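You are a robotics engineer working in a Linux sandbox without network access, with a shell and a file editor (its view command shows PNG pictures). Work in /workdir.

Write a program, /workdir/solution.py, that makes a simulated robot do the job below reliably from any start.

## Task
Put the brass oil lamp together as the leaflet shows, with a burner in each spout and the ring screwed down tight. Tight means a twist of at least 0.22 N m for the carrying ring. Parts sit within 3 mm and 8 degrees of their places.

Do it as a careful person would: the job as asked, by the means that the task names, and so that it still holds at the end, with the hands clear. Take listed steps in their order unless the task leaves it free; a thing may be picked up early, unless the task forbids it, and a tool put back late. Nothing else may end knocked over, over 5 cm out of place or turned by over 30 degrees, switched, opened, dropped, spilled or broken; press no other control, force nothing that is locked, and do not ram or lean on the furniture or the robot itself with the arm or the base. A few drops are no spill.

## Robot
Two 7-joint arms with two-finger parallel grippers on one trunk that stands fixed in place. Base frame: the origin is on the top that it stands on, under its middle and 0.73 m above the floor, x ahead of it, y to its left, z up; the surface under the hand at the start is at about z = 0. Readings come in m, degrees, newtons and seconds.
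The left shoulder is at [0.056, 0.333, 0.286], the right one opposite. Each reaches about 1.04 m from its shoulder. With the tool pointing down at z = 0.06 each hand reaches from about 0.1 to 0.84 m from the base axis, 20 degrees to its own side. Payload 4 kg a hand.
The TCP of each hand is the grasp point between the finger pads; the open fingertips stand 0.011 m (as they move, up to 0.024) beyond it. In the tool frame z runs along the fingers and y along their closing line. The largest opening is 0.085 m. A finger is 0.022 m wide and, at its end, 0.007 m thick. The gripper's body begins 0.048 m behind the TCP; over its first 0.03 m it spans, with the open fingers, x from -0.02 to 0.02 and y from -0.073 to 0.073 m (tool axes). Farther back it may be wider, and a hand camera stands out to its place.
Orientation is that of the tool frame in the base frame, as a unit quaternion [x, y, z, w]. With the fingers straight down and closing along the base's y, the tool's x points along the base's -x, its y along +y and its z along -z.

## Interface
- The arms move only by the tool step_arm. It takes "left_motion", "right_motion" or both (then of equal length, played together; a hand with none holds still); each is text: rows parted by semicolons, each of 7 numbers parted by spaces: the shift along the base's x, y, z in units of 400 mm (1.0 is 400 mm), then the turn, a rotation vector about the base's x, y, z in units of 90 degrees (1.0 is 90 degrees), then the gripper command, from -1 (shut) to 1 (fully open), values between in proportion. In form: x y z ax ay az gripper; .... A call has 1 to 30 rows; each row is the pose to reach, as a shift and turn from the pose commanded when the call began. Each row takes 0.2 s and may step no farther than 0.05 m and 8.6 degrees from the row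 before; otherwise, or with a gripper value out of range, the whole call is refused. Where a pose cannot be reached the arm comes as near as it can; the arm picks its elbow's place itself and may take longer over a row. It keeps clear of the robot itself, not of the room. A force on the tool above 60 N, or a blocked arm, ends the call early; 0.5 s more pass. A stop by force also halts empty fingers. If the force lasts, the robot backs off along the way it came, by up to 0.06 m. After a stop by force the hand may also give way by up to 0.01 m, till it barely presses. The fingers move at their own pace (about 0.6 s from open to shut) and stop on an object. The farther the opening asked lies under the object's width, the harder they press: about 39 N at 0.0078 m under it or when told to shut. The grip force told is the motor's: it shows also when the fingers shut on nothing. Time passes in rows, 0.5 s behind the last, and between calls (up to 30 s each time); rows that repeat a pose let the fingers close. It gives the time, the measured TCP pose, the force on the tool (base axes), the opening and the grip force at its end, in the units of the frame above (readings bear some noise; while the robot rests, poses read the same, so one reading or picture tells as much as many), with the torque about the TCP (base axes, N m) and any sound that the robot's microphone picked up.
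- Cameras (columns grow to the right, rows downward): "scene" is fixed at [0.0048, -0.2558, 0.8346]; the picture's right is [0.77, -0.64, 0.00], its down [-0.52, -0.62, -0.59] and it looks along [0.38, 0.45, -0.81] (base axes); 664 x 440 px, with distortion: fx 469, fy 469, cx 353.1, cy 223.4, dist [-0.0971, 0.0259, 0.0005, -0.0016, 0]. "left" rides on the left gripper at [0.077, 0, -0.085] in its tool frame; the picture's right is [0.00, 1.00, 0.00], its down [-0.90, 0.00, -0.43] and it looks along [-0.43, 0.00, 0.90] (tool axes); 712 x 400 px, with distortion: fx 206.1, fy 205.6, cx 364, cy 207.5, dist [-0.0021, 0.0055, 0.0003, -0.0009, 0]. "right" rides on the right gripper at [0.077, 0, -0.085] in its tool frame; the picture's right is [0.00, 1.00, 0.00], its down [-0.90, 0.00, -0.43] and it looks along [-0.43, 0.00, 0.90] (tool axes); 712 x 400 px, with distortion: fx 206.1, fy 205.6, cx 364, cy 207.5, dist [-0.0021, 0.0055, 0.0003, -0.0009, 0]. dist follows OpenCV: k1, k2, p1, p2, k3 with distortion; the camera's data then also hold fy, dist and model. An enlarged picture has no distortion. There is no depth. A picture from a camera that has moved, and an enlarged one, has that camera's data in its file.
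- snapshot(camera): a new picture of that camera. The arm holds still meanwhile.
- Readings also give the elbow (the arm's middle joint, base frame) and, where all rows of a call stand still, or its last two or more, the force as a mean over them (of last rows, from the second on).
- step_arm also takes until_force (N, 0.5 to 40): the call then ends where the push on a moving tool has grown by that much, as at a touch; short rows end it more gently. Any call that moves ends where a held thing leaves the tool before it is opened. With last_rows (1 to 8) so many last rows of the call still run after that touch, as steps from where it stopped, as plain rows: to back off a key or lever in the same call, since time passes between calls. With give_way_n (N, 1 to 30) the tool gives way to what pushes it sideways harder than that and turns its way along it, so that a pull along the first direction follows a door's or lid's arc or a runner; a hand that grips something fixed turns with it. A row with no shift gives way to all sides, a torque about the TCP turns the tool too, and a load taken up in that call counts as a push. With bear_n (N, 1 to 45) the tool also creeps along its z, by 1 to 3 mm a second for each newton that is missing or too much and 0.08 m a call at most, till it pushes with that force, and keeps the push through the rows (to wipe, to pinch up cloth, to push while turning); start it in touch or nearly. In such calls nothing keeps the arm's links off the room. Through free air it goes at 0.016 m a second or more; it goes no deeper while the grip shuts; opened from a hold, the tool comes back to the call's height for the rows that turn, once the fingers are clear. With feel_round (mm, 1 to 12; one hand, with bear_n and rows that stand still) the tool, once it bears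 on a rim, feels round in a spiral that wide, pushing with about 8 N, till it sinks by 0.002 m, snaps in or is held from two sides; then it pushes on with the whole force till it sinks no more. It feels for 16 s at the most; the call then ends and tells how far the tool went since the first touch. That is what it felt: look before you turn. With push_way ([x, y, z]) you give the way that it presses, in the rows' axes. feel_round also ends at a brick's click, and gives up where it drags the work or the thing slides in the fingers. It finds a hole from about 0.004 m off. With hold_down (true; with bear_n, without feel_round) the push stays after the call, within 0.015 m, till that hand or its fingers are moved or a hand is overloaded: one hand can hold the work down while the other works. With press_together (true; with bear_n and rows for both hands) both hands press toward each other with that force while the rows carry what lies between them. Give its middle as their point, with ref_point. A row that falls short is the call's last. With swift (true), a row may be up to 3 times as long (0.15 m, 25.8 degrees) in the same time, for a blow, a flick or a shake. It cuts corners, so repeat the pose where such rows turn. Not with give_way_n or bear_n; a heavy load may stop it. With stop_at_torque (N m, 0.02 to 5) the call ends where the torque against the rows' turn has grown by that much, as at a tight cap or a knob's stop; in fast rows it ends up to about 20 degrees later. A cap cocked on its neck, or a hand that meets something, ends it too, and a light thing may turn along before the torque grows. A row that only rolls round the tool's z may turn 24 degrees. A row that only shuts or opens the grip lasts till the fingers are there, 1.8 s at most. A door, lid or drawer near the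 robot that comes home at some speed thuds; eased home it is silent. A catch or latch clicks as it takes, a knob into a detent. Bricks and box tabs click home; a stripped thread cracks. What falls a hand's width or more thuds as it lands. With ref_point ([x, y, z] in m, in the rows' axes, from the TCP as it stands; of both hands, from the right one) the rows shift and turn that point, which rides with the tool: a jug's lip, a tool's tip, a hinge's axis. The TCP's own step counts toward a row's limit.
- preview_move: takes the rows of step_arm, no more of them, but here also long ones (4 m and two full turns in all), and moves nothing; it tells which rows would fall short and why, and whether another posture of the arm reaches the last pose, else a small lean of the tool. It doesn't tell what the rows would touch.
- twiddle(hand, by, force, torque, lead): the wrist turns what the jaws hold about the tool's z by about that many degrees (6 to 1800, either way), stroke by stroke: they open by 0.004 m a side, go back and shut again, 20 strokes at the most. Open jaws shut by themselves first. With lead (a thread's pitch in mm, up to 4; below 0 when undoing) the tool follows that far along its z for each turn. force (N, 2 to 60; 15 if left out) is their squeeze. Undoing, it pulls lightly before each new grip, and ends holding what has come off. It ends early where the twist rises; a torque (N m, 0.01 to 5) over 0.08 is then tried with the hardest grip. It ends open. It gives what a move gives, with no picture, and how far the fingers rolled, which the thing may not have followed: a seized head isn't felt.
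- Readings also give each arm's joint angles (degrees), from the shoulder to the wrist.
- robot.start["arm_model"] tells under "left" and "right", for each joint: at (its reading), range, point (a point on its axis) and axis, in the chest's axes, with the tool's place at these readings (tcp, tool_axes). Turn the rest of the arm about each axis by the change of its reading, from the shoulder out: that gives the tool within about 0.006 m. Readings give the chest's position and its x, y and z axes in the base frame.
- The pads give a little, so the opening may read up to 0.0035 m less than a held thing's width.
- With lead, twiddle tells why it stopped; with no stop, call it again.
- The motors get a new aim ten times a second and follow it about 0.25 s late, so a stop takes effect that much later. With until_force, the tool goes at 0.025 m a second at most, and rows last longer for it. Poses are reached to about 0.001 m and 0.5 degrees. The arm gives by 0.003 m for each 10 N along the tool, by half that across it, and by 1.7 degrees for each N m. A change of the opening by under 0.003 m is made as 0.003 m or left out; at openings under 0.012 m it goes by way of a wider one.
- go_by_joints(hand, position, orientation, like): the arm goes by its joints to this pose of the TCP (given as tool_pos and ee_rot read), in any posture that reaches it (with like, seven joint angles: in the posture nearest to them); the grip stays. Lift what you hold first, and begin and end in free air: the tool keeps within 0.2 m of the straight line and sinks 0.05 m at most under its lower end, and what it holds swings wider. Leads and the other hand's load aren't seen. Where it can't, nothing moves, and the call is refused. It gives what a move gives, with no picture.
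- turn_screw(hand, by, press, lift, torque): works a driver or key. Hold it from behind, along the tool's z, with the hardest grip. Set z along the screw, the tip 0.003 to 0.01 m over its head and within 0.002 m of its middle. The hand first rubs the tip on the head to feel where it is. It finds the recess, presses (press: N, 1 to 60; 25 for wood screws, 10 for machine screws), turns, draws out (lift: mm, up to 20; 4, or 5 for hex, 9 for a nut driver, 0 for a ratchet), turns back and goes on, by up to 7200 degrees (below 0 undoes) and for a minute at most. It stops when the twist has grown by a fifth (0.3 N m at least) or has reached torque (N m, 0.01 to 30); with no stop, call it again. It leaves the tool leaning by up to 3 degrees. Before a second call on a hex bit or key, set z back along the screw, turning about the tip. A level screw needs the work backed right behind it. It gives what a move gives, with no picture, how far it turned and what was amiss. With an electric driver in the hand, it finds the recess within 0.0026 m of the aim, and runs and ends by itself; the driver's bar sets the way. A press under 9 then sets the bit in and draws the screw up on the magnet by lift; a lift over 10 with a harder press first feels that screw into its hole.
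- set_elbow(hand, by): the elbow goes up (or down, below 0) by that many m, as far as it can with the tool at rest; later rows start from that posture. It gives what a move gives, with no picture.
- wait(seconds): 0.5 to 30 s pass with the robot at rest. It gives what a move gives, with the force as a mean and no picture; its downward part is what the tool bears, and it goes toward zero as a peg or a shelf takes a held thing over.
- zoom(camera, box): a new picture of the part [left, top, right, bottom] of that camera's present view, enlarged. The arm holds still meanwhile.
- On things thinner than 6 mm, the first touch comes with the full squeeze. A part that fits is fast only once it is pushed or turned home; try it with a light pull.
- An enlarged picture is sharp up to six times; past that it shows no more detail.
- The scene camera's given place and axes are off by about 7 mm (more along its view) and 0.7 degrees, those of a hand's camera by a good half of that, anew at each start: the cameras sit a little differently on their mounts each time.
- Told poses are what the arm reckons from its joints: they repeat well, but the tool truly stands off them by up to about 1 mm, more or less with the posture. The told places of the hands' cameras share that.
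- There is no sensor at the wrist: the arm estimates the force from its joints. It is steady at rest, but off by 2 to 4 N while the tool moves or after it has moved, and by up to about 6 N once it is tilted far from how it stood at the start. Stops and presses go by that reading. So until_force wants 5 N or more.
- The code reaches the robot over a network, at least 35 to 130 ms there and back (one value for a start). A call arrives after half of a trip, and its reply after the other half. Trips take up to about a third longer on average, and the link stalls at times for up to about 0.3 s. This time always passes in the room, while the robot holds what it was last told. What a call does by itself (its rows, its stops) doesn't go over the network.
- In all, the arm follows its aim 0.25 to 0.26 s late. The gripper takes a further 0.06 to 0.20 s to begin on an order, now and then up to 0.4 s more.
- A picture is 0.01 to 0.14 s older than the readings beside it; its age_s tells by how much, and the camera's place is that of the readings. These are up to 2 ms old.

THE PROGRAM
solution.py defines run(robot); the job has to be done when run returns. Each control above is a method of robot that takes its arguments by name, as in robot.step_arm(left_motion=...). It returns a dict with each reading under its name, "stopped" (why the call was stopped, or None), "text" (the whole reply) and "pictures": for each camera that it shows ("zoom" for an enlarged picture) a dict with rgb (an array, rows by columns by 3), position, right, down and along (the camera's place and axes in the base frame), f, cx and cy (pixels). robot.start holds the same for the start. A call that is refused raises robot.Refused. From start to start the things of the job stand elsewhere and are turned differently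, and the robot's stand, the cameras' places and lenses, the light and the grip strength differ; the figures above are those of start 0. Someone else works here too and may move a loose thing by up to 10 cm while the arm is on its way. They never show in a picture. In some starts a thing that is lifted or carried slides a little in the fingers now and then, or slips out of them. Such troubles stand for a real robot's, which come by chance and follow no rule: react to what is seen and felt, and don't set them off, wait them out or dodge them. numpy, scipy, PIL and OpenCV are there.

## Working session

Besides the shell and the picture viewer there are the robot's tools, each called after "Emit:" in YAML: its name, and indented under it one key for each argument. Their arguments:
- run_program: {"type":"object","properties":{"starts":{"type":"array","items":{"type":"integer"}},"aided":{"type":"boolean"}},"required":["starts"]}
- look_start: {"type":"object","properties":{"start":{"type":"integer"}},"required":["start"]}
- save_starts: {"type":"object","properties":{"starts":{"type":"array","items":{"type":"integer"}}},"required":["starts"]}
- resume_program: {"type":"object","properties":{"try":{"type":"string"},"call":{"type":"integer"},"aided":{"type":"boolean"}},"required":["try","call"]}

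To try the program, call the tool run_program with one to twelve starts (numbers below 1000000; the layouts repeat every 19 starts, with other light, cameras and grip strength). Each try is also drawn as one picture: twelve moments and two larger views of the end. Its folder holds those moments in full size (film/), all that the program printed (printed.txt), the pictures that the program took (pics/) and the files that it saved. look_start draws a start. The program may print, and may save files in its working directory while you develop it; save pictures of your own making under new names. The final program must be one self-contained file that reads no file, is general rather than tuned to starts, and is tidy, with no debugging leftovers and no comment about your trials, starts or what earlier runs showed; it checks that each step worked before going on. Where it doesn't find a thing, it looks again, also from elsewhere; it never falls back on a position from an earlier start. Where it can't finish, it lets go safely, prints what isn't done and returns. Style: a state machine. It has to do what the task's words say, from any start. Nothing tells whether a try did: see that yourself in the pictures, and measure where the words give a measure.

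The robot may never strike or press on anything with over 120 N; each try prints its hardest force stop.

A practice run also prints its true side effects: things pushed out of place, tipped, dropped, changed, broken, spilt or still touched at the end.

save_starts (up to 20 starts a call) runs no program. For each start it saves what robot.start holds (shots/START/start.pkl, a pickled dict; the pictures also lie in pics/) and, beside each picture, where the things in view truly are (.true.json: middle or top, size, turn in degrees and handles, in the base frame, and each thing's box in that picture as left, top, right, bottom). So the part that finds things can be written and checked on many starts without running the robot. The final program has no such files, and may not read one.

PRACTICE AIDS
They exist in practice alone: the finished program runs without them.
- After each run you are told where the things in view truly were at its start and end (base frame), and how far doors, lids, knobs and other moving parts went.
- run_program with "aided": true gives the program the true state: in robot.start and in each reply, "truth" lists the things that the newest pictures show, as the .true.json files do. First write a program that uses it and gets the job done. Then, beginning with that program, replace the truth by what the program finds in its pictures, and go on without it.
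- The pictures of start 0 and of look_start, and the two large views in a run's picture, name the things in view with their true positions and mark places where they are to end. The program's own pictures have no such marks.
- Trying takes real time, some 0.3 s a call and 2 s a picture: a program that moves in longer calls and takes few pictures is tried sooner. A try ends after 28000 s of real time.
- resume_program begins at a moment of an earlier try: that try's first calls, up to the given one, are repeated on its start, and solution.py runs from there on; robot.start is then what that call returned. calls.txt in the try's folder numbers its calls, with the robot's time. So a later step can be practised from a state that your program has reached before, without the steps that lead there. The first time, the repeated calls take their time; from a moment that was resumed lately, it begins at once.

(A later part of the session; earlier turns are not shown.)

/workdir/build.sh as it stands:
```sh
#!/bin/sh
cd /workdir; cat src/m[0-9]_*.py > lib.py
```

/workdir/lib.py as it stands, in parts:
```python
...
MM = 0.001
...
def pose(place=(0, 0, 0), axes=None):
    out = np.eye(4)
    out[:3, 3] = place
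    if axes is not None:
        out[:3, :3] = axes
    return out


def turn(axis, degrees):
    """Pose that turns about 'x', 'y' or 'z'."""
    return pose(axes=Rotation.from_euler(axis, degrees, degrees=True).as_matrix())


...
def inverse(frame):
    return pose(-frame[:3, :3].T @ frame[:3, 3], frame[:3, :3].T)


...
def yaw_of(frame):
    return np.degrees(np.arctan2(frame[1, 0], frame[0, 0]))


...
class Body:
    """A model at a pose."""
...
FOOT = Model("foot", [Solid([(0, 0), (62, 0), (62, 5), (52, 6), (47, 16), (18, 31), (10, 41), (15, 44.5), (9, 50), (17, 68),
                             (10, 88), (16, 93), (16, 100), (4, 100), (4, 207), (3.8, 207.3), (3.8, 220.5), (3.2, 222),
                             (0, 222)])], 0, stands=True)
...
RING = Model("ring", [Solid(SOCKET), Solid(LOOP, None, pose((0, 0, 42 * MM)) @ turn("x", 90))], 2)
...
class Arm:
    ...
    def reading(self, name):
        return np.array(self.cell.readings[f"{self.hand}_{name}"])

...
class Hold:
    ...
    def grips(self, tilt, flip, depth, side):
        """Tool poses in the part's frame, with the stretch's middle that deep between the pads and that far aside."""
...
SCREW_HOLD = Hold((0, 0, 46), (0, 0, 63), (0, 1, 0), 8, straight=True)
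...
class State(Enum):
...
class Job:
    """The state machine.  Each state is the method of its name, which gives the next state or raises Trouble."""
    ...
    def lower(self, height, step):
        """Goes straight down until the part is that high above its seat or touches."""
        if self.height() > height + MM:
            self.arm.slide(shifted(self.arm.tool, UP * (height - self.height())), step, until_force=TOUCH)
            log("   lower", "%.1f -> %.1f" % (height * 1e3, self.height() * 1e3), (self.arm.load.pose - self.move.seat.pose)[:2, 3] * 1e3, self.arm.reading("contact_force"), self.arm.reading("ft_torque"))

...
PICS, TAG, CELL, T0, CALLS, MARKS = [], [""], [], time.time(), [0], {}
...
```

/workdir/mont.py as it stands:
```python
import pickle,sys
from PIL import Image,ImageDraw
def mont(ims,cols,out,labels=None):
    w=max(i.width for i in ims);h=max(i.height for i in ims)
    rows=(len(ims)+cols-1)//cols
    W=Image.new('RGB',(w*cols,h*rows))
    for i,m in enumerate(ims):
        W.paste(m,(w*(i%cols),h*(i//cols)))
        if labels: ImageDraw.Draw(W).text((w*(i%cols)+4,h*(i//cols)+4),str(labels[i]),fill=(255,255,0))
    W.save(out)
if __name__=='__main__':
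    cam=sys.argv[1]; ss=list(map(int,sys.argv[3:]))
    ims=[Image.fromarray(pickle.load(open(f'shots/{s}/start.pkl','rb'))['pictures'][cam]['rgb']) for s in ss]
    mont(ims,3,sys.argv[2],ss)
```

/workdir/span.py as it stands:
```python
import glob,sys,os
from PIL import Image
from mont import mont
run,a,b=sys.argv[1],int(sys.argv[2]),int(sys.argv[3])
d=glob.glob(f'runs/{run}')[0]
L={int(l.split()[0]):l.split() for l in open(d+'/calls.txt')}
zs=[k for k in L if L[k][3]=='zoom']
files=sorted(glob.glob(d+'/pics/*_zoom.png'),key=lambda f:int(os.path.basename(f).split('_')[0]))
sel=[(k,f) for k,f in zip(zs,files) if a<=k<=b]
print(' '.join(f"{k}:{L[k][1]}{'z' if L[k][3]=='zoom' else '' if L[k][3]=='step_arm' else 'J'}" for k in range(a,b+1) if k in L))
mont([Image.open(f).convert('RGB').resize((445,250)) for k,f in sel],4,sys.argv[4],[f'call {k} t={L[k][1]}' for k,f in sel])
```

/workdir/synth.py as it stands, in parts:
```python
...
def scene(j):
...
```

```bash
cd /workdir && cat src/m5_grips.py src/m2_models.py; export PYTHONPATH=$PYTHONPATH:/workdir; python3 span.py 054_start116 700 790 /tmp/s1.png
```

```text
# ---------------------------------------------------------------- choosing a grip

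PLAY = 7 * MM
RELEASE = 5 * MM
STAND_OFF = 0.07
LIFT = {FONT: 0.035, BURNER: 0.021, DOME: 0.035, SHADE: 0.035, RING: 0.035}
SLIDE = 9 * MM


@dataclass
class Hold:
    """A stretch of a part that the pads can squeeze (mm): its ends, the closing direction and the width.

    With straight, the fingers have to come along the part's axis.
    """
    start: tuple
    end: tuple
    across: tuple
    width: float
    cost: float = 0.0
    straight: bool = False

    @property
    def middle(self):
        return np.add(self.start, self.end) * MM / 2

    def grips(self, tilt, flip, depth, side):
        """Tool poses in the part's frame, with the stretch's middle that deep between the pads and that far aside."""
        across = unit(np.array(self.across, float))
        down = np.array([1.0, 0.0, 0.0]) if across[2] else -UP
        frame = pose(self.middle, np.c_[np.cross(across, down), across, down])
        grips = frame @ turns("y", tilt) @ turns("z", 180 * flip)
        grips[:, :3, 3] += side[:, None] * grips[:, :3, 0] + (depth[:, None] - fingertip(self.width * MM)) * grips[:, :3, 2]
        return grips

    def covered(self, grips):
        """Share of the stretch that lies well between the pads."""
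        points = (np.linspace(self.start, self.end, 9) * MM - grips[:, None, :3, 3]) @ grips[:, :3, :3]
        depth = fingertip(self.width * MM) - points[..., 2]
        return ramp(np.minimum(np.minimum(depth, 0.037 - depth), 0.011 - np.abs(points[..., 0])), 0, 4 * MM).mean(1)


HOLDS = {
    FONT: [Hold((0, 0, 14), (0, 0, 31), (1, 1, 0), 52)],
    BURNER: [Hold((0, 0, 15), (0, 0, 26), (0, 1, 0), 16), Hold((0, 0, 17), (0, 0, 17), (0, 0, 1), 34, 3)],
    DOME: [Hold((0, 0, 20), (0, 0, 33), (0, 1, 0), 24), Hold((-6, 0, 20), (6, 0, 20), (0, 0, 1), 40, 3)],
    SHADE: [Hold((0, 0, 4), (0, 0, 24), (0, 1, 0), 26), Hold((63.6, 0, 27), (63.6, 0, 43), (1, 0, 0), 2, 2),
            Hold((0, -8, 12), (0, 8, 12), (0, 0, 1), 24, 3)],
    RING: [Hold((0, -4, 42), (0, 4, 42), (1, 0, 0), 44), Hold((0, -4, 32), (0, 4, 32), (0, 0, 1), 64, 3),
           Hold((0, 0, 6), (0, 0, 19), (1, 0, 0), 19, 3), Hold((0, 0, 46), (0, 0, 63), (0, 1, 0), 8, 3)],
}
SCREW_HOLD = Hold((0, 0, 46), (0, 0, 63), (0, 1, 0), 8, straight=True)


def spins(angles, folds):
    """Turns about z by the nearest angles at which a thing with so many folds repeats."""
    return turns("z", np.round(angles * folds / 360) * 360 / folds if folds else angles)


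@dataclass
class Seat:
    """Where a part is to go.  entry: how far above that it first meets its guide.

    folds: at how many turns about the vertical it may sit (0: at any).  hover: how far above the entry it is aimed.
    """
    pose: np.ndarray
    entry: float = 0.0
    folds: int = 0
    hover: float = 0.025

    def spun(self, angles):
        return pose(self.pose[:3, 3]) @ spins(angles, self.folds) @ pose(axes=self.pose[:3, :3])


@dataclass
class Plan:
    """How to move a part: by which hand, from where and to where.

    grip and pinch are the tool's pose and the spot where the pads bear, in the part's frame.
    width is the part's there, and play the room on either side as the fingers come.
    """
    cost: float
    hand: str
    width: float
    play: float
    grip: np.ndarray
    pinch: np.ndarray
    origin: np.ndarray
    seat: Seat


def wary_balls(width, rough, caution):
    """The gripper, swollen the more the farther from its tips.  With rough, only its outermost corners."""
    width = min(width, WIDEST)
    balls = gripper_balls(width).copy()
    balls[:, 3] += 0.05 * caution * (fingertip(width) - balls[:, 2])
    if not rough:
        return balls
    ways = unit(np.array([(x, y, z) for x in (-1, 1) for y in (-1, 1) for z in (-1, 0.5, 1.2, 5)]))
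    tips = (balls[:, 3] < 2 * MM) & (np.abs(balls[:, 0]) > 9 * MM)
    return balls[np.union1d((ways @ balls[:, :3].T + balls[:, 3]).argmax(1), np.flatnonzero(tips))]


def gap(tools, width, bodies, rough=False, caution=1.0):
    """How near the gripper comes to anything at this opening."""
    return clearance(tools, wary_balls(width, rough, caution), bodies, 6 * MM)


def gap_at_seat(tools, width, seat, bodies):
    """The same on the way down to a seat and, opened, on the way back."""
    rises = [*np.arange(seat.entry + seat.hover, 0, -0.022), 0]
    return np.min([gap(tools @ pose((0, 0, -back)), width + 2 * RELEASE, bodies) for back in (0, 0.025, 0.06)]
                  + [gap(pose(UP * rise) @ tools, width, bodies) for rise in rises], axis=0)


def gap_cost(gaps):
    return 5 * ramp(gaps, 4.5 * MM, 0) ** 2 + 30 * np.sqrt(np.maximum(1 - gaps / MM, 0))


class GripSearch:
    """Random search for a grip by one hold that suits both the part's present place and its seat.

    A candidate is a row of tilt, flip, depth, side, the spin at the part and the spin at the seat.
    caution scales the margins that the gripper keeps on its way to the part.
    """

    def __init__(self, part, hold, seat, others, arms, caution):
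        self.part, self.hold, self.seat, self.arms, self.caution = part, hold, seat, arms, caution
        self.width, self.play = hold.width * MM, PLAY * caution
        self.others = [body for body in others if body is not part]

    def poses(self, rows):
        """The grips before and after their spin, and the part at its seat."""
        bare = self.hold.grips(*rows[:, :4].T)
        return bare, spins(rows[:, 4], self.part.model.folds) @ bare, self.seat.spun(rows[:, 5])

    def gaps(self, picks, places, rough):
        """How near the gripper comes to anything, at the part and at the seat."""
        shut, wide = self.width, self.width + 2 * self.play
        checks = [(picks, wide, self.others), (picks, shut, self.others),
                  (picks, shut + 2 * min(RELEASE, self.play), [self.part])]
        if not rough:
            checks += [(picks @ pose((0, 0, -back)), wide, [*self.others, self.part]) for back in (0.025, 0.06)]
            checks += [(pose(UP * rise) @ picks, shut, self.others) for rise in LIFT[self.part.model] * np.array([0.5, 1])]
        at_seat = gap(places, shut, self.others, rough) if rough else gap_at_seat(places, shut, self.seat, self.others)
        return np.array([np.min([gap(*check, rough, self.caution) for check in checks], axis=0), at_seat])

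    def costs(self, rows, rough):
        """Cost of each candidate for each hand.  A good grip would still hold if the part slid down a little."""
        bare, grips, seats = self.poses(rows)
        ends = np.array([self.part.pose @ grips, seats @ grips])
        leans, covered = np.degrees(np.arccos(np.clip(-ends[:, :, 2, 2], -1, 1))), self.hold.covered(bare)
        bare[:, :3, 3] += SLIDE * np.einsum("nij,nj->ni", bare[:, :3, :3], ends[1, :, 2, :3])
        reserve, gaps = self.hold.covered(bare), self.gaps(*ends, rough)
        costs = (self.hold.cost + 12 * (1 - covered) ** 2 + 60 * ramp(covered, 0.4, 0) + 2 * (1 - reserve)
                 + (rows[:, 3] / 0.011) ** 2 + 1.5 * ramp(-ends[1, :, 2, 0], 0.3, 0.9)
                 + (np.square(leans / 60) + 30 * ramp(leans, 86, 110)).sum(0) + gap_cost(gaps).sum(0))
        if rough:
            return costs[None]
        return np.array([costs + (arm.reluctance(ends) + np.minimum(strain_along(hand, ends[:, :, None]).min(-1), 30)).sum(0)
                         for hand, arm in self.arms.items()])

    def evolve(self, rows, keeps, rough, rng):
        """Keeps the best of several kinds and varies them, a few times over; gives rows and costs, the best first."""
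        steps = [0, 0, 3 * MM, 0, 25, 50] if self.hold.straight else [10, 0, 3 * MM, 3 * MM, 25, 50]
        costs = self.costs(rows, rough).min(0)
        for keep, spread in zip(keeps, np.geomspace(1, 0.3, len(keeps))):
            kinds = np.c_[rows[:, 0] // 45, rows[:, 1], rows[:, 4:] % 360 // 90]
            order = varied_best(-costs, kinds, 4)[:keep]
            young = np.repeat(rows[order], 6, axis=0)
            young += rng.normal(size=young.shape) * (rng.random(young.shape) < 0.5) * spread * steps
            rows, costs = np.concatenate([rows[order], young]), np.r_[costs[order], self.costs(young, rough).min(0)]
        order = varied_best(-costs, np.c_[rows[:, 1], rows[:, [0, 4, 5]] % 360 // (15, 45, 45)], 4)
        return rows[order], costs[order]

    def best(self, limit, rng):
        """The best plan, if it costs less than the limit."""
        rows = rng.uniform([-180, 0, 0, -0.01, 0, 0], [180, 2, 0.02, 0.01, 360, 360], (4000, 6))
        rows[:, 1] //= 1
        rows[:, [0, 3]] *= not self.hold.straight
        rows, costs = self.evolve(rows, (200, 200, 200, 200, 200), True, rng)
        if costs[0] > limit + 3:
            return None
        rows, costs = self.evolve(rows[:200], (24, 18, 12, 8, 5), False, rng)
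        _, (grip,), (seat,) = self.poses(rows[:1])
        hand = HANDS[self.costs(rows[:1], False).argmin()]
        log("   grip", self.part.model.name, self.hold.width, "cost %.1f" % costs[0], hand, "gap", self.gaps((self.part.pose @ grip)[None], (seat @ grip)[None], False).ravel() * 1e3, np.round(rows[0] * [1, 1, 1e3, 1e3, 1, 1]), "cover %.2f" % self.hold.covered(self.poses(rows[:1])[0])[0])
        pinch = carry(spins(rows[:1, 4], self.part.model.folds)[0], self.hold.middle)
        plan = Plan(costs[0], hand, self.width, self.play, grip, pinch, self.part.pose, replace(self.seat, pose=seat))
        return plan if plan.cost < limit else None


def plan_move(part, holds, seats, others, arms, limit, caution, rng):
    """A cheap way to bring the part to one of the seats, or None if all cost more than the limit."""
    best = None
    for hold in holds:
        for seat in seats:
            if best is None or best.cost > hold.cost + 9:
                best = GripSearch(part, hold, seat, others, arms, caution).best(best.cost if best else limit, rng) or best
    return best


def ranked_seats(arm, seats, others, wrist=None):
    """The seats, each at a few spins that suit the part as it is held, with their costs; the best first.

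    wrist: the angle that the last joint should be near.
    """
    options = []
    for rank, seat in enumerate(seats):
        angles = np.arange(0, 360, 360 / (seat.folds or 48))
        poses = seat.spun(angles)
        tools = poses @ inverse(arm.held.pose)
        strain = strain_along(arm.hand, np.stack([pose(UP * (seat.entry + 0.03)) @ tools, tools], 1))
        joints = postures(arm.hand, tools)[0]
        if wrist is not None:
            strain = strain + np.abs(joints[..., 6] * JOINT_SIGNS[arm.hand][6] - wrist) / 15
        costs = (strain + np.abs(joints - arm.reading("joint angles"))[..., 3:].sum(-1) / 120).min(1) + 0.4 * rank
        costs += gap_cost(gap_at_seat(tools, max(arm.held_width, 0), seat, others) + MM)
        options += [(replace(seat, pose=poses[k]), costs[k]) for k in varied_best(-costs, angles[:, None] // 45, 30)[:3]]
    return sorted(options, key=lambda option: option[1])


# ---------------------------------------------------------------- the things of the job (mm)

QUARTERS = [turn("z", 90 * k) for k in range(4)]
HALVES = QUARTERS[::2]
ROD_TOP, THREAD_LENGTH, SPOUT_REACH = 222 * MM, 15 * MM, 66.5 * MM

FOOT = Model("foot", [Solid([(0, 0), (62, 0), (62, 5), (52, 6), (47, 16), (18, 31), (10, 41), (15, 44.5), (9, 50), (17, 68),
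                             (10, 88), (16, 93), (16, 100), (4, 100), (4, 207), (3.8, 207.3), (3.8, 220.5), (3.2, 222),
                             (0, 222)])], 0, stands=True)

BOWL = [(4.5, 0), (14.5, 0), (15, 3), (26, 12.7), (26, 31.4), (23.8, 37), (19, 40.5), (22, 43), (22, 46), (4.5, 46)]
NECK = [(24, 11), (47.5, 13.4), (59, 17.7), (59, 28), (24, 28)]
SPOUT = [(0, 15), (4.5, 15), (9.5, 20.5), (9.5, 34), (6, 34), (5, 32.5), (5, 22), (0, 22)]
FONT = Model("font", [Solid(BOWL)] + [Solid(NECK, 5, quarter) for quarter in QUARTERS]
             + [Solid(SPOUT, None, quarter @ pose((SPOUT_REACH, 0, 0))) for quarter in QUARTERS], 4)

BURNER = Model("burner", [Solid([(0, 0), (2.7, 0), (4.5, 2.6), (4.5, 10), (8, 10), (8, 12.3), (7, 13), (7, 23.6), (8, 24.6),
                                 (8, 26.3), (2.8, 28), (0, 28)]),
                          bar((0, 0, 27.5), (0, 0, 34), 2.7, seen=False)], 0, 0.5 * MM)

DOME = Model("dome", [Solid([(4.5, 0), (23, 0), (23, 1.5), (18.3, 9.6), (8, 15), (12, 20), (12, 33), (8, 37), (11, 40),
                             (4.5, 40)])], 0)

HUB = [(4.5, 0), (13, 0), (13, 2.5), (12, 3.5), (12, 19), (13, 20), (13, 24), (4.5, 24)]
SHIELD = [(0, 1), (16, 8.2), (24, 27), (24, 45), (10, 42), (0, 48), (-10, 42), (-24, 45), (-24, 27), (-16, 8.2)]
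BRANCH = [(10, 0, 12), (30, 0, 7), (46.4, 0, 17.6), (63.5, 0, 17.6)]
SHADE = Model("shade holder", [Solid(HUB)]
              + [Solid(SHIELD, 0.8, half @ pose((63.6 * MM, 0, 0)) @ turn("z", 90)) for half in HALVES]
              + [bar(a, b, 2.5, half) for half in HALVES for a, b in zip(BRANCH, BRANCH[1:])], 2)

SOCKET = [(4.2, 0), (11, 0), (11, 4), (9, 6), (9, 19), (4.6, 23.4), (0, 24), (0, 16), (4.2, 16)]
LOOP = [(13, -4), (21, -4), (22, 0), (21, 4), (13, 4), (12, 0)]
RING = Model("ring", [Solid(SOCKET), Solid(LOOP, None, pose((0, 0, 42 * MM)) @ turn("x", 90))], 2)

# Each part's height on the foot (a burner's: on the font), and how far it slides on to get there, in m.
STACK = {part: (height, ROD_TOP - height) for part, height in ((FONT, 0.1), (DOME, 0.146), (SHADE, 0.186), (RING, 0.21))}
STACK[BURNER] = (0.024, 0.01)


def board(name, pegs):
    return Model(name, [block((-125, 125), (-80, 80), (0, 16))]
                 + [bar((x, y, 15), (x, y, 26), 3.2, seen=False) for x, y in pegs], 2, 3 * MM, "wood", True)


BURNER_BOARD = board("burner board", [(60, 0), (-70, -50)])
PEGGED_BOARD = board("pegged board", [(85, 0), (-30, 0)])
LEAFLET = Model("leaflet", [Solid([(-96, 0), (-93, 0), (55, 263), (52, 265)], 210),
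                            Solid([(-90, 0), (96, 0), (96, 4), (54, 255)], 208, seen=False)], 1, 4 * MM, "paper", True,
                beside=np.array([(-110, y, 0) for y in range(-210, 211, 35)]
                                + [(-96 + 0.56 * z, y, z) for y in (-228, 228) for z in range(0, 160, 30)]) * MM)
LEAFLET_STRIP = np.array([(-96, -210, 0), (-96, 210, 0), (-57, 210, 70), (-57, -210, 70)]) * MM
MAST = Body(Model("mast", [bar((0, 0, 0), (0, 0, 100), 52), block((-40, 35), (-100, 100), (70, 130)),
                           bar((0, 0, 0), (0, 0, 900), 30)], gap=20 * MM), np.eye(4))
PEDESTALS = [Body(Model("arm", [bar((0, 0, 0), (0, 0, 220), 49), bar((0, 0, 180), (0, 0, 335), 75)], gap=20 * MM),
                  pose((0.06, y, 0))) for y in (-0.33, 0.33)]
LIMB = Model("limb", [bar((0, 0, -50), (0, 0, 400), 75)], gap=20 * MM)
ANYTHING = Body(Model("anything", [block((100, 800), (-600, 600), (0, 270))], gap=50 * MM), np.eye(4))
ROOM = Model("room", [bar((0, 0, -300), (0, 0, 0), 170)], gap=50 * MM)
700:1388.8 701:1389.8 702:1390.7 703:1392.8 704:1395.4 705:1400.7 706:1400.8z 707:1402.3 708:1405.8J 709:1407.7 710:1407.7z 711:1414.4 712:1419.4 713:1419.4z 714:1421.6 715:1421.6z 716:1429.5 717:1431.1 718:1432.3 719:1437.5 720:1437.6z 721:1437.6z 722:1437.7z 723:1437.7z 724:1440.2 725:1440.2z 726:1440.3z 727:1440.3z 728:1440.4z 729:1444.5 730:1445.4 731:1448.0 732:1448.1z 733:1448.1z 734:1448.2z 735:1448.2z 736:1450.7 737:1450.8z 738:1450.8z 739:1450.9z 740:1450.9z 741:1456.5 742:1456.6z 743:1462.6 744:1462.6z 745:1464.2 746:1464.2z 747:1466.9 748:1466.9z 749:1473.9 750:1479.6 751:1479.7z 752:1482.2 753:1482.3z 754:1486.3 755:1486.3z 756:1488.7 757:1488.7z 758:1494.9 759:1495.8 760:1502.6 761:1503.7 762:1503.7z 763:1506.5 764:1506.6z 765:1508.5 766:1508.5z 767:1510.1 768:1511.8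 769:1513.0 770:1515.3 771:1515.4z 772:1518.0 773:1519.1 774:1521.7 775:1523.2 776:1524.3 777:1530.6 778:1530.6z 779:1530.7z 780:1530.7z 781:1530.8z 782:1533.5 783:1533.5z 784:1533.5z 785:1533.6z 786:1533.6z 787:1537.7 788:1538.7 789:1541.3 790:1541.4z
```

View /tmp/s1.png

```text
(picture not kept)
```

```bash
cd /workdir && ls runs/054_start116 runs/054_start116/film; cat probe.py; awk '{print $1,$2,$4}' runs/054_start116/calls.txt | sed -n 520,706p | tr '\n' ';'; sed -n 600,602p runs/054_start116/calls.txt | cut -c1-400
```

```text
runs/054_start116:
calls.txt
film
film.png
pics
printed.txt
solution.py

runs/054_start116/film:
00_0s.png
01_47s.png
02_92s.png
03_168s.png
04_242s.png
05_376s.png
06_552s.png
07_767s.png
08_1000s.png
09_1236s.png
10_1457s.png
11_1660s.png
def show(r):
    print(r["text"][:1500])
    for t in r.get("truth") or []:
        if "ring" in t["name"]: print(t["name"], t["centre"], t.get("tilt"))
def run(robot):
    show(robot.start)
    for k in range(3):
        r = robot.snapshot(camera="scene")
        print(r["time_s"], [(t["centre"], t.get("tilt")) for t in r.get("truth") or [] if "ring" in t["name"]])
        robot.wait(seconds=0.5)
520 1021.8 step_arm;521 1030.3 step_arm;522 1032.7 step_arm;523 1038.7 step_arm;524 1039.6 step_arm;525 1040.9 step_arm;526 1042.3 step_arm;527 1048.0 step_arm;528 1049.8 step_arm;529 1050.7 step_arm;530 1052.8 step_arm;531 1053.8 step_arm;532 1054.7 step_arm;533 1055.7 step_arm;534 1056.6 step_arm;535 1057.5 step_arm;536 1058.5 step_arm;537 1059.4 step_arm;538 1060.3 step_arm;539 1061.3 step_arm;540 1063.4 step_arm;541 1064.2 step_arm;542 1065.5 step_arm;543 1071.2 step_arm;544 1077.0 step_arm;545 1079.3 step_arm;546 1080.2 step_arm;547 1082.4 step_arm;548 1083.3 step_arm;549 1084.2 step_arm;550 1085.2 step_arm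;551 1086.1 step_arm;552 1087.1 step_arm;553 1088.0 step_arm;554 1088.9 step_arm;555 1089.9 step_arm;556 1090.8 step_arm;557 1092.6 step_arm;558 1098.5 step_arm;559 1099.3 step_arm;560 1100.6 step_arm;561 1106.3 step_arm;562 1112.1 step_arm;563 1118.4 step_arm;564 1120.2 step_arm;565 1126.1 step_arm;566 1126.8 step_arm;567 1128.2 step_arm;568 1133.9 step_arm;569 1139.7 step_arm;570 1144.0 step_arm;571 1144.9 step_arm;572 1147.0 step_arm;573 1148.0 step_arm;574 1148.9 step_arm;575 1149.9 step_arm;576 1150.8 step_arm;577 1151.7 step_arm;578 1152.7 step_arm;579 1153.6 step_arm;580 1154.5 step_arm;581 1155.5 step_arm;582 1157.4 step_arm;583 1158.2 step_arm;584 1159.5 step_arm;585 1160.9 step_arm;586 1166.6 step_arm;587 1173.1 step_arm;588 1174.9 step_arm;589 1180.8 step_arm;590 1181.6 step_arm;591 1182.9 step_arm;592 1188.7 step_arm;593 1194.4 step_arm;594 1203.3 step_arm;595 1205.1 step_arm;596 1211.0 step_arm;597 1211.8 step_arm;598 1213.1 step_arm;599 1218.8 step_arm;600 1224.6 step_arm;601 1229.8 step_arm;602 1230.8 step_arm;603 1232.9 step_arm;604 1233.9 step_arm;605 1234.8 step_arm;606 1235.7 step_arm;607 1236.7 step_arm;608 1237.6 step_arm;609 1238.6 step_arm;610 1239.5 step_arm;611 1240.4 step_arm;612 1241.4 step_arm;613 1243.1 step_arm;614 1249.1 step_arm;615 1250.0 step_arm;616 1251.3 step_arm;617 1257.1 step_arm;618 1262.8 step_arm;619 1270.0 step_arm;620 1271.7 step_arm;621 1277.7 step_arm;622 1278.4 step_arm;623 1279.7 step_arm;624 1285.5 step_arm;625 1291.2 step_arm;626 1294.5 step_arm;627 1296.5 step_arm;628 1297.2 step_arm;629 1298.6 step_arm;630 1299.9 step_arm;631 1305.7 step_arm;632 1306.6 step_arm;633 1307.7 step_arm;634 1308.6 step_arm;635 1309.5 step_arm;636 1310.5 step_arm;637 1311.4 step_arm;638 1312.4 step_arm;639 1313.3 step_arm;640 1314.2 step_arm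;641 1315.2 step_arm;642 1316.1 step_arm;643 1317.0 step_arm;644 1318.0 step_arm;645 1318.9 step_arm;646 1319.9 step_arm;647 1320.8 step_arm;648 1321.7 step_arm;649 1322.7 step_arm;650 1323.6 step_arm;651 1324.5 step_arm;652 1325.5 step_arm;653 1326.4 step_arm;654 1327.4 step_arm;655 1328.3 step_arm;656 1329.2 step_arm;657 1330.2 step_arm;658 1331.1 step_arm;659 1332.1 step_arm;660 1333.0 step_arm;661 1334.7 step_arm;662 1335.6 step_arm;663 1336.6 step_arm;664 1337.5 step_arm;665 1338.4 step_arm;666 1339.4 step_arm;667 1340.3 step_arm;668 1341.2 step_arm;669 1342.2 step_arm;670 1343.1 step_arm;671 1344.1 step_arm;672 1345.0 step_arm;673 1346.0 step_arm;674 1347.0 step_arm;675 1347.9 step_arm;676 1348.8 step_arm;677 1349.8 step_arm;678 1350.7 step_arm;679 1351.7 step_arm;680 1352.6 step_arm;681 1353.5 step_arm;682 1354.5 step_arm;683 1355.4 step_arm;684 1356.4 step_arm;685 1357.3 step_arm;686 1358.2 step_arm;687 1359.2 step_arm;688 1360.1 step_arm;689 1361.0 step_arm;690 1362.0 step_arm;691 1362.9 step_arm;692 1365.2 step_arm;693 1371.2 step_arm;694 1372.0 step_arm;695 1373.3 step_arm;696 1379.1 step_arm;697 1384.8 step_arm;698 1385.7 step_arm;699 1387.9 step_arm;700 1388.8 step_arm;701 1389.8 step_arm;702 1390.7 step_arm;703 1392.8 step_arm;704 1395.4 step_arm;705 1400.7 step_arm;706 1400.8 zoom;600 1224.6 s step_arm
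601 1229.8 s step_arm
602 1230.8 s step_arm
```

```bash
cd /workdir && export PYTHONPATH=$PYTHONPATH:/workdir && python3 -c "
from PIL import Image
from mont import mont
fs=['07_767s','08_1000s','09_1236s','10_1457s']
ims=[Image.open(f'runs/054_start116/film/{f}.png').convert('RGB') for f in fs]
print(ims[0].size)
mont(ims,2,'/tmp/a.png',fs)
"; awk '{print $1,$2,$4}' runs/054_start116/calls.txt | sed -n 440,521p | tr '\n' ';'; cat replay.py | head -40
```

```text
(640, 400)
from dev import *
import json,glob,os
def pics(run):
    d=f'runs/{run}'
    L={int(l.split()[0]):l.split() for l in open(d+'/calls.txt')}
    zs=[k for k in L if L[k][3]=='zoom']
    files=sorted(glob.glob(d+'/pics/*_zoom.png'),key=lambda f:int(os.path.basename(f).split('_')[0]))
    return dict(zip(zs,files))
def getview(P,k,mount,cast,doubt,width):
    p=json.load(open(P[k][:-3]+'json')); p['rgb']=np.array(Image.open(P[k]).convert('RGB'))
    v=View(p,mount,cast,doubt); v.tool=v.told@inverse(LENS); v.blockers=[Hand(v.tool,width)]
    return v
def calib(run,hand):
    V=pickle.load(open(f'runs/{run}/views.pkl','rb')); v=[v for v in V if v['hand']==hand][-1]; return v['mount'],v['cast']
if __name__=='__main__':
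    ims=[]
    for run,dev,hand,pre,post in (('052_start109','053_start109','right',(251,253),(258,268,278,283)),('052_start110','053_start110','right',None,(237,248,258))):
        P=pics(run); mount,cast=calib(dev,hand)
        if pre is None: pre=[k for k in P if k<post[0]][-2:]
        vs=[getview(P,k,mount,cast,0.2*MM,0.03) for k in pre]
        ray=vs[-1].rays(vs[-1].size/2); best=None
        for z in (0.006,0):
            spot=vs[-1].eye+ray*((z+0.017-vs[-1].eye[2])/ray[2])
            f=fit_pose(vs,Body(BURNER,pose((*spot[:2],z))),4*MM,leeway((5,5,0.3),0.1))
            best=f if best is None or f[1]>best[1] else best
        part=best[0]; print(run,'part',part.pose[:3,3]*1e3,best[1])
        v=getview(P,post[0],mount,cast,0.01*MM,0.015)
        held=inverse(shifted(v.tool,-UP*0.021))@part.pose
        print(' tool lean',np.degrees(np.arccos(-v.tool[2,2])),'held',fmt(held))
        for k in post:
            v=getview(P,k,mount,cast,0.01*MM,0.015)
            load=Body(BURNER,v.tool@held); pinch=pose(carry(load.pose,(0,0,0.0205)),v.tool[:3,:3])
            print(' ',k,'tool',v.tool[:3,3]*1e3,'lean %.1f'%np.degrees(np.arccos(-v.tool[2,2])),'orig tilt %.1f'%tilt_of(load.pose),'sight angle %.1f'%np.degrees(np.arccos(unit(v.eye-load.middle)@load.pose[:3,2])))
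            f=fit_pose([v],load,2*MM,FIRM,frame=pinch); print('     firm %.2f'%f[1],fmt(inverse(pinch)@f[0].pose@inverse(load.pose)@pinch))
            for seed in range(4):
                s,a=fit_load(v,load,pinch,np.random.default_rng(seed)); print('     %.2f'%a,fmt(inverse(pinch)@s.pose@inverse(load.pose)@pinch))
            ims.append(crop(v,f[0],400)); ims.append(crop(v,s,400))
    sheet(ims,4)
```

View /tmp/a.png

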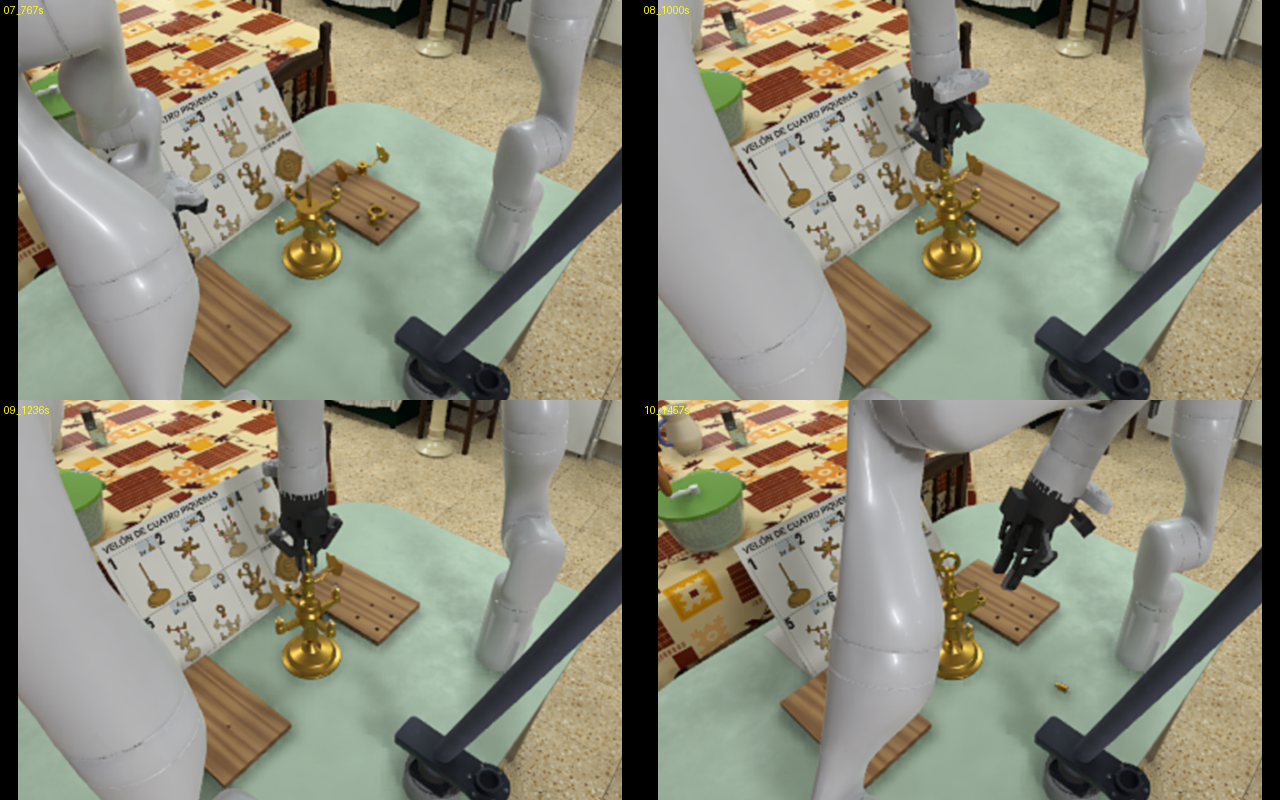

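```bash
cd /workdir && cat src/m9_dev.py | head -90; cat mk.sh; cat src/main_dev.py; python3 -c "
import json,glob
print(open(glob.glob('shots/2/pics/*scene.true.json')[0]).read()[:900])"
```

```text
import pickle, sys, time, traceback, glob, io, os
np.set_printoptions(precision=2, suppress=True, linewidth=200)
STOP = False
PICS, TAG, CELL, T0, CALLS, MARKS = [], [""], [], time.time(), [0], {}
def log(*a): print("%6.1f %4d %3d" % (CELL[0].readings["time_s"] if CELL else 0, time.time() - T0, CALLS[0]), *a, flush=True)
from contextlib import contextmanager
@contextmanager
def logged(kind):
    try: yield
    except kind as e: log("   refused:", e)
def fmt(T):
    s = step_of(T); return "%s mm %s deg" % (s[:3] * 1e3, np.degrees(s[3:]))
def record(arm, picture):
    jpg = cv2.imencode(".jpg", picture["rgb"], [cv2.IMWRITE_JPEG_QUALITY, 96, cv2.IMWRITE_JPEG_SAMPLING_FACTOR, cv2.IMWRITE_JPEG_SAMPLING_FACTOR_444])[1]
    PICS.append(dict(picture, rgb=jpg, hand=arm.hand, tool=arm.tool, width=float(arm.reading("width")), truth=arm.cell.readings.get("truth"),
                     name=TAG[0], mount=arm.mount, cast=arm.cast, time=arm.cell.readings["time_s"], held=arm.held and (arm.held.model.name, arm.load.pose),
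                     bodies=[(b.model.name, b.pose.copy()) for b in arm.cell.obstacles()]))
M = dict(foot=FOOT, font=FONT, burner=BURNER, dome=DOME, shade=SHADE, ring=RING)
MODELS = {m.name: m for m in [*M.values(), BURNER_BOARD, PEGGED_BOARD, LEAFLET]}
class Saver(pickle.Pickler):
    def persistent_id(self, o):
        if isinstance(o, Model): return o.name
        if isinstance(o, View): return "view"
        if CELL and o is CELL[0].robot: return "robot"
        if CELL and o is CELL[0].readings: return "readings"
        if isinstance(o, type) and o.__name__ in ("Job", "Cell", "Arm", "Body", "Plan", "Seat", "Hold"): return "class " + o.__name__
class Loader(pickle.Unpickler):
    robot = None
    def persistent_load(self, k):
        if k.startswith("class "): return globals()[k[6:]]
        return {"view": None, "robot": self.robot, "readings": dict(self.robot.start) if self.robot else {}}.get(k, MODELS.get(k))
def checkpoint(job, state):
    f = io.BytesIO(); Saver(f).dump(job)
    r = job.cell.readings
    MARKS[CALLS[0], state.name] = (f.getvalue(), r["time_s"], {k: v for k, v in r.items() if k not in ("pictures", "truth", "text")})
def restore(blob, robot=None):
    l = Loader(io.BytesIO(blob)); l.robot = robot; return l.load()
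class Counted:
    def __init__(self, robot): self._r = robot; self.start = robot.start; self.Refused = robot.Refused
    def __getattr__(self, k):
        def call(**a):
            CALLS[0] += 1; r = getattr(self._r, k)(**a)
            if k == "step_arm" and r.get("truth"): jolts(r["truth"])
            return r
        return call
SEEN = {}
def jolts(truth):
    import inspect as I
    font = [b for b in truth if b["name"] == "lamp font" and abs(b["centre"][2] - 0.123) < 0.002]
    if not font: return
    now = [(np.array(b["centre"]), b["yaw"] - font[0]["yaw"], b["tilt"], b["name"]) for b in truth if b["name"] in ("wick burner", "shade holder")]
    held = CELL[0].active.load.middle if CELL and CELL[0].active and CELL[0].active.held else np.zeros(3)
    worst = 0
    for c, yaw, tilt, name in SEEN.get("on", []):
        same = [b for b in now if b[3] == name]
        if len(same) < SEEN["n"].get(name, 0) or not same: continue
        b = min(same, key=lambda b: np.linalg.norm(b[0] - c))
        worst = max(worst, 999 if np.linalg.norm(b[0] - c) > 0.02 else abs((b[1] - yaw + 180) % 360 - 180) + abs(b[2] - tilt))
    SEEN["n"] = {name: sum(b[3] == name for b in now) for name in ("wick burner", "shade holder")}
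    SEEN["on"] = [b for b in now if abs(b[0][2] - (0.141 if "wick" in b[3] else 0.21)) < 0.0015 and b[2] < 3 and np.linalg.norm(b[0] - held) > 0.02
                  and np.linalg.norm((b[0] - font[0]["centre"])[:2]) < 0.07]
    if worst >= 2: log("      JOLT %.0f" % worst, TAG[0], "/".join(f.function for f in I.stack()[4:7]))
def developed(work):
    def run(robot):
        sys.stdout = open("log.txt", "w", buffering=1)
        robot = Counted(robot); job, state = Job(robot), State.CLEAR
        try:
            if robot.start["time_s"] > 0:
                name, CALLS[0], state = open("/workdir/resume.txt").read().split(); CALLS[0] = int(CALLS[0])
                blob, t, r = pickle.load(open(f"/workdir/runs/{name}/marks.pkl", "rb"))[CALLS[0], state]
                job, state = restore(blob, robot), State[state]; job.views = []
                for k, v in Job(robot).__dict__.items(): job.__dict__.setdefault(k, v)
                for a in job.cell.arms.values():
                    for k, v in Arm(job.cell, a.hand).__dict__.items(): a.__dict__.setdefault(k, v)
                if job.move: job.move.__dict__.setdefault("origin", job.part.pose)
                job.cell.readings = {**r, **robot.start}; print("resumed", name, t, robot.start["time_s"])
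            CELL.append(job.cell); work(job, state)
            print("end t=%d mounted=%d tight=%s troubles=%s" % (job.cell.readings["time_s"], len(job.cell.mounted), job.tight, job.troubles), file=sys.__stdout__)
        except Exception: traceback.print_exc(file=sys.stdout); print("CRASH", traceback.format_exc()[-300:], file=sys.__stdout__)
        finally:
            pickle.dump(PICS, open("views.pkl", "wb")); pickle.dump(MARKS, open("marks.pkl", "wb"))
    return run
#!/bin/sh
./build.sh; cat lib.py src/main_dev.py > solution.py; python3 -c "import ast;ast.parse(open('solution.py').read())"
python3 dup.py

@developed
def run(job, state):
    job.run(state)
{"time_s": 0.0, "things": [{"name": "lamp foot", "centre": [0.348, -0.068, 0.111], "size": [0.124, 0.124, 0.222], "yaw": -5.0, "tilt": 0, "foot_top_z": [0.0, 0.222], "box": [305, 177, 372, 297]}, {"name": "lamp font", "centre": [0.288, 0.137, 0.039], "size": [0.152, 0.152, 0.046], "yaw": 75.0, "tilt": 0, "foot_top_z": [0.016, 0.062], "box": [223, 306, 315, 384]}, {"name": "wick burner", "centre": [0.283, -0.15, 0.008], "size": [0.016, 0.016, 0.034], "yaw": -180.0, "tilt": 90, "foot_top_z": [-0.002, 0.017], "box": [388, 258, 402, 269]}, {"name": "wick burner", "centre": [0.19, -0.251, 0.017], "size": [0.016, 0.016, 0.034], "yaw": 168.0, "tilt": 0, "foot_top_z": [0.0, 0.034], "box": [463, 251, 473, 266]}, {"name": "wick burner", "centre": [0.356, -0.152, 0.008], "size": [0.016, 0.016, 0.034], "yaw": 2.0, "tilt": 90, "foot_top_z": [-0.002, 0.017], "box": [360, 237, 374, 249]}, {"name": "wic
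```

```bash
cd /workdir && cat > src/main_p116.py <<'EOF'

def run(robot):
    sys.stdout = open("log.txt", "w", buffering=1)
    job = Job(robot); cell = job.cell; CELL.append(cell)
    arm = job.arm = cell.active = min(cell.arms.values(), key=lambda a: a.width)
    arm.opening = 0.0
    print(arm.hand, arm.tool, arm.wrist, robot.start["text"][:1200])
    def truth():
        T = cell.readings.get("truth") or []
        return [(t["name"][:9], t["centre"], t["yaw"], t["tilt"]) for t in T if t["name"] in ("lamp foot", "lamp font", "shade holder") or "ring" in t["name"]] + [("b", t["centre"][2], t["tilt"]) for t in T if "wick" in t["name"]]
    print(truth())
    tool = arm.tool
    grip0 = SCREW_HOLD.grips(np.zeros(2), np.arange(2), np.full(2, 13 * MM), np.zeros(2))[0]
    rp = tool @ inverse(grip0)
    cell.foot = Body(FOOT, pose((*tool[:2, 3], 0)))
    ring = Body(RING, pose((*tool[:2, 3], max(rp[2, 3], 0.21))) @ turn("z", yaw_of(rp)))
    cell.mounted = [ring]; job.part = ring; job.ring_turned = 1400.0; job.onto_lamp = True
    orig = job.turn_ring
    def turn_ring(*a, **k):
        r = orig(*a, **k); print("      ", r, arm.reading("gripper_force"), truth()); return r
    job.turn_ring = turn_ring
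    while arm.wrist < 160: job.turn_ring(3, 2)
    job.ring_turned = 1600.0
    state = State.SCREW
    for _ in range(4):
        print(state); state = getattr(job, state.name.lower())()
        if state is State.CHECK: break
    print("end", state, file=sys.__stdout__)
EOF
./build.sh; cat lib.py src/main_p116.py > solution.py; python3 -c "import ast;ast.parse(open('solution.py').read())"
```

```text
(no output)
```

Emit:
resume_program:
  try: "054_start116"
  call: 640
  aided: true

```text
start 116: the program ran to its end; ended at 1396 s after 64 calls; force stops 0; side effects: none; picture: runs/056_start116/film.png
truly, at the start (base frame, m): lamp foot middle [0.348, -0.068, 0.111], turned -5.0 degrees; lamp font middle [0.288, 0.137, 0.039], turned 75.0 degrees; wick burner middle [0.283, -0.15, 0.008], turned -180.0 degrees; wick burner middle [0.19, -0.251, 0.017], turned 168.0 degrees; wick burner middle [0.356, -0.152, 0.008], turned 2.0 degrees; wick burner middle [0.309, -0.393, 0.017], turned -163.0 degrees; font dome middle [0.427, 0.192, 0.036], turned 150.0 degrees; shade holder middle [0.434, -0.334, 0.04], turned -103.0 degrees; carrying ring middle [0.312, -0.233, 0.024], turned 25.0 degrees; pegged board middle [0.378, 0.163, 0.013], turned -89.0 degrees; burner board middle [0.387, -0.257, 0.013], turned -89.0 degrees; lamp leaflet middle [0.604, -0.042, 0.133], turned -89.0 degrees
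truly, at the end (base frame, m): lamp foot middle [0.345, -0.07, 0.111], turned -114.0 degrees; lamp font middle [0.346, -0.07, 0.123], turned -118.0 degrees; wick burner middle [0.315, -0.128, 0.141], turned -124.0 degrees; wick burner middle [0.376, -0.012, 0.141], turned -170.0 degrees; wick burner middle [0.287, -0.039, 0.141], turned -168.0 degrees; wick burner middle [0.407, -0.096, 0.144], turned 139.0 degrees; font dome middle [0.345, -0.07, 0.166], turned 12.0 degrees; shade holder middle [0.346, -0.07, 0.21], turned 152.0 degrees; carrying ring middle [0.345, -0.07, 0.241], turned -137.0 degrees; lamp leaflet middle [0.604, -0.042, 0.133], turned -89.0 degrees; burner board middle [0.387, -0.257, 0.013], turned -89.0 degrees; pegged board middle [0.378, 0.163, 0.013], turned -89.0 degrees
end State.CHECK
```

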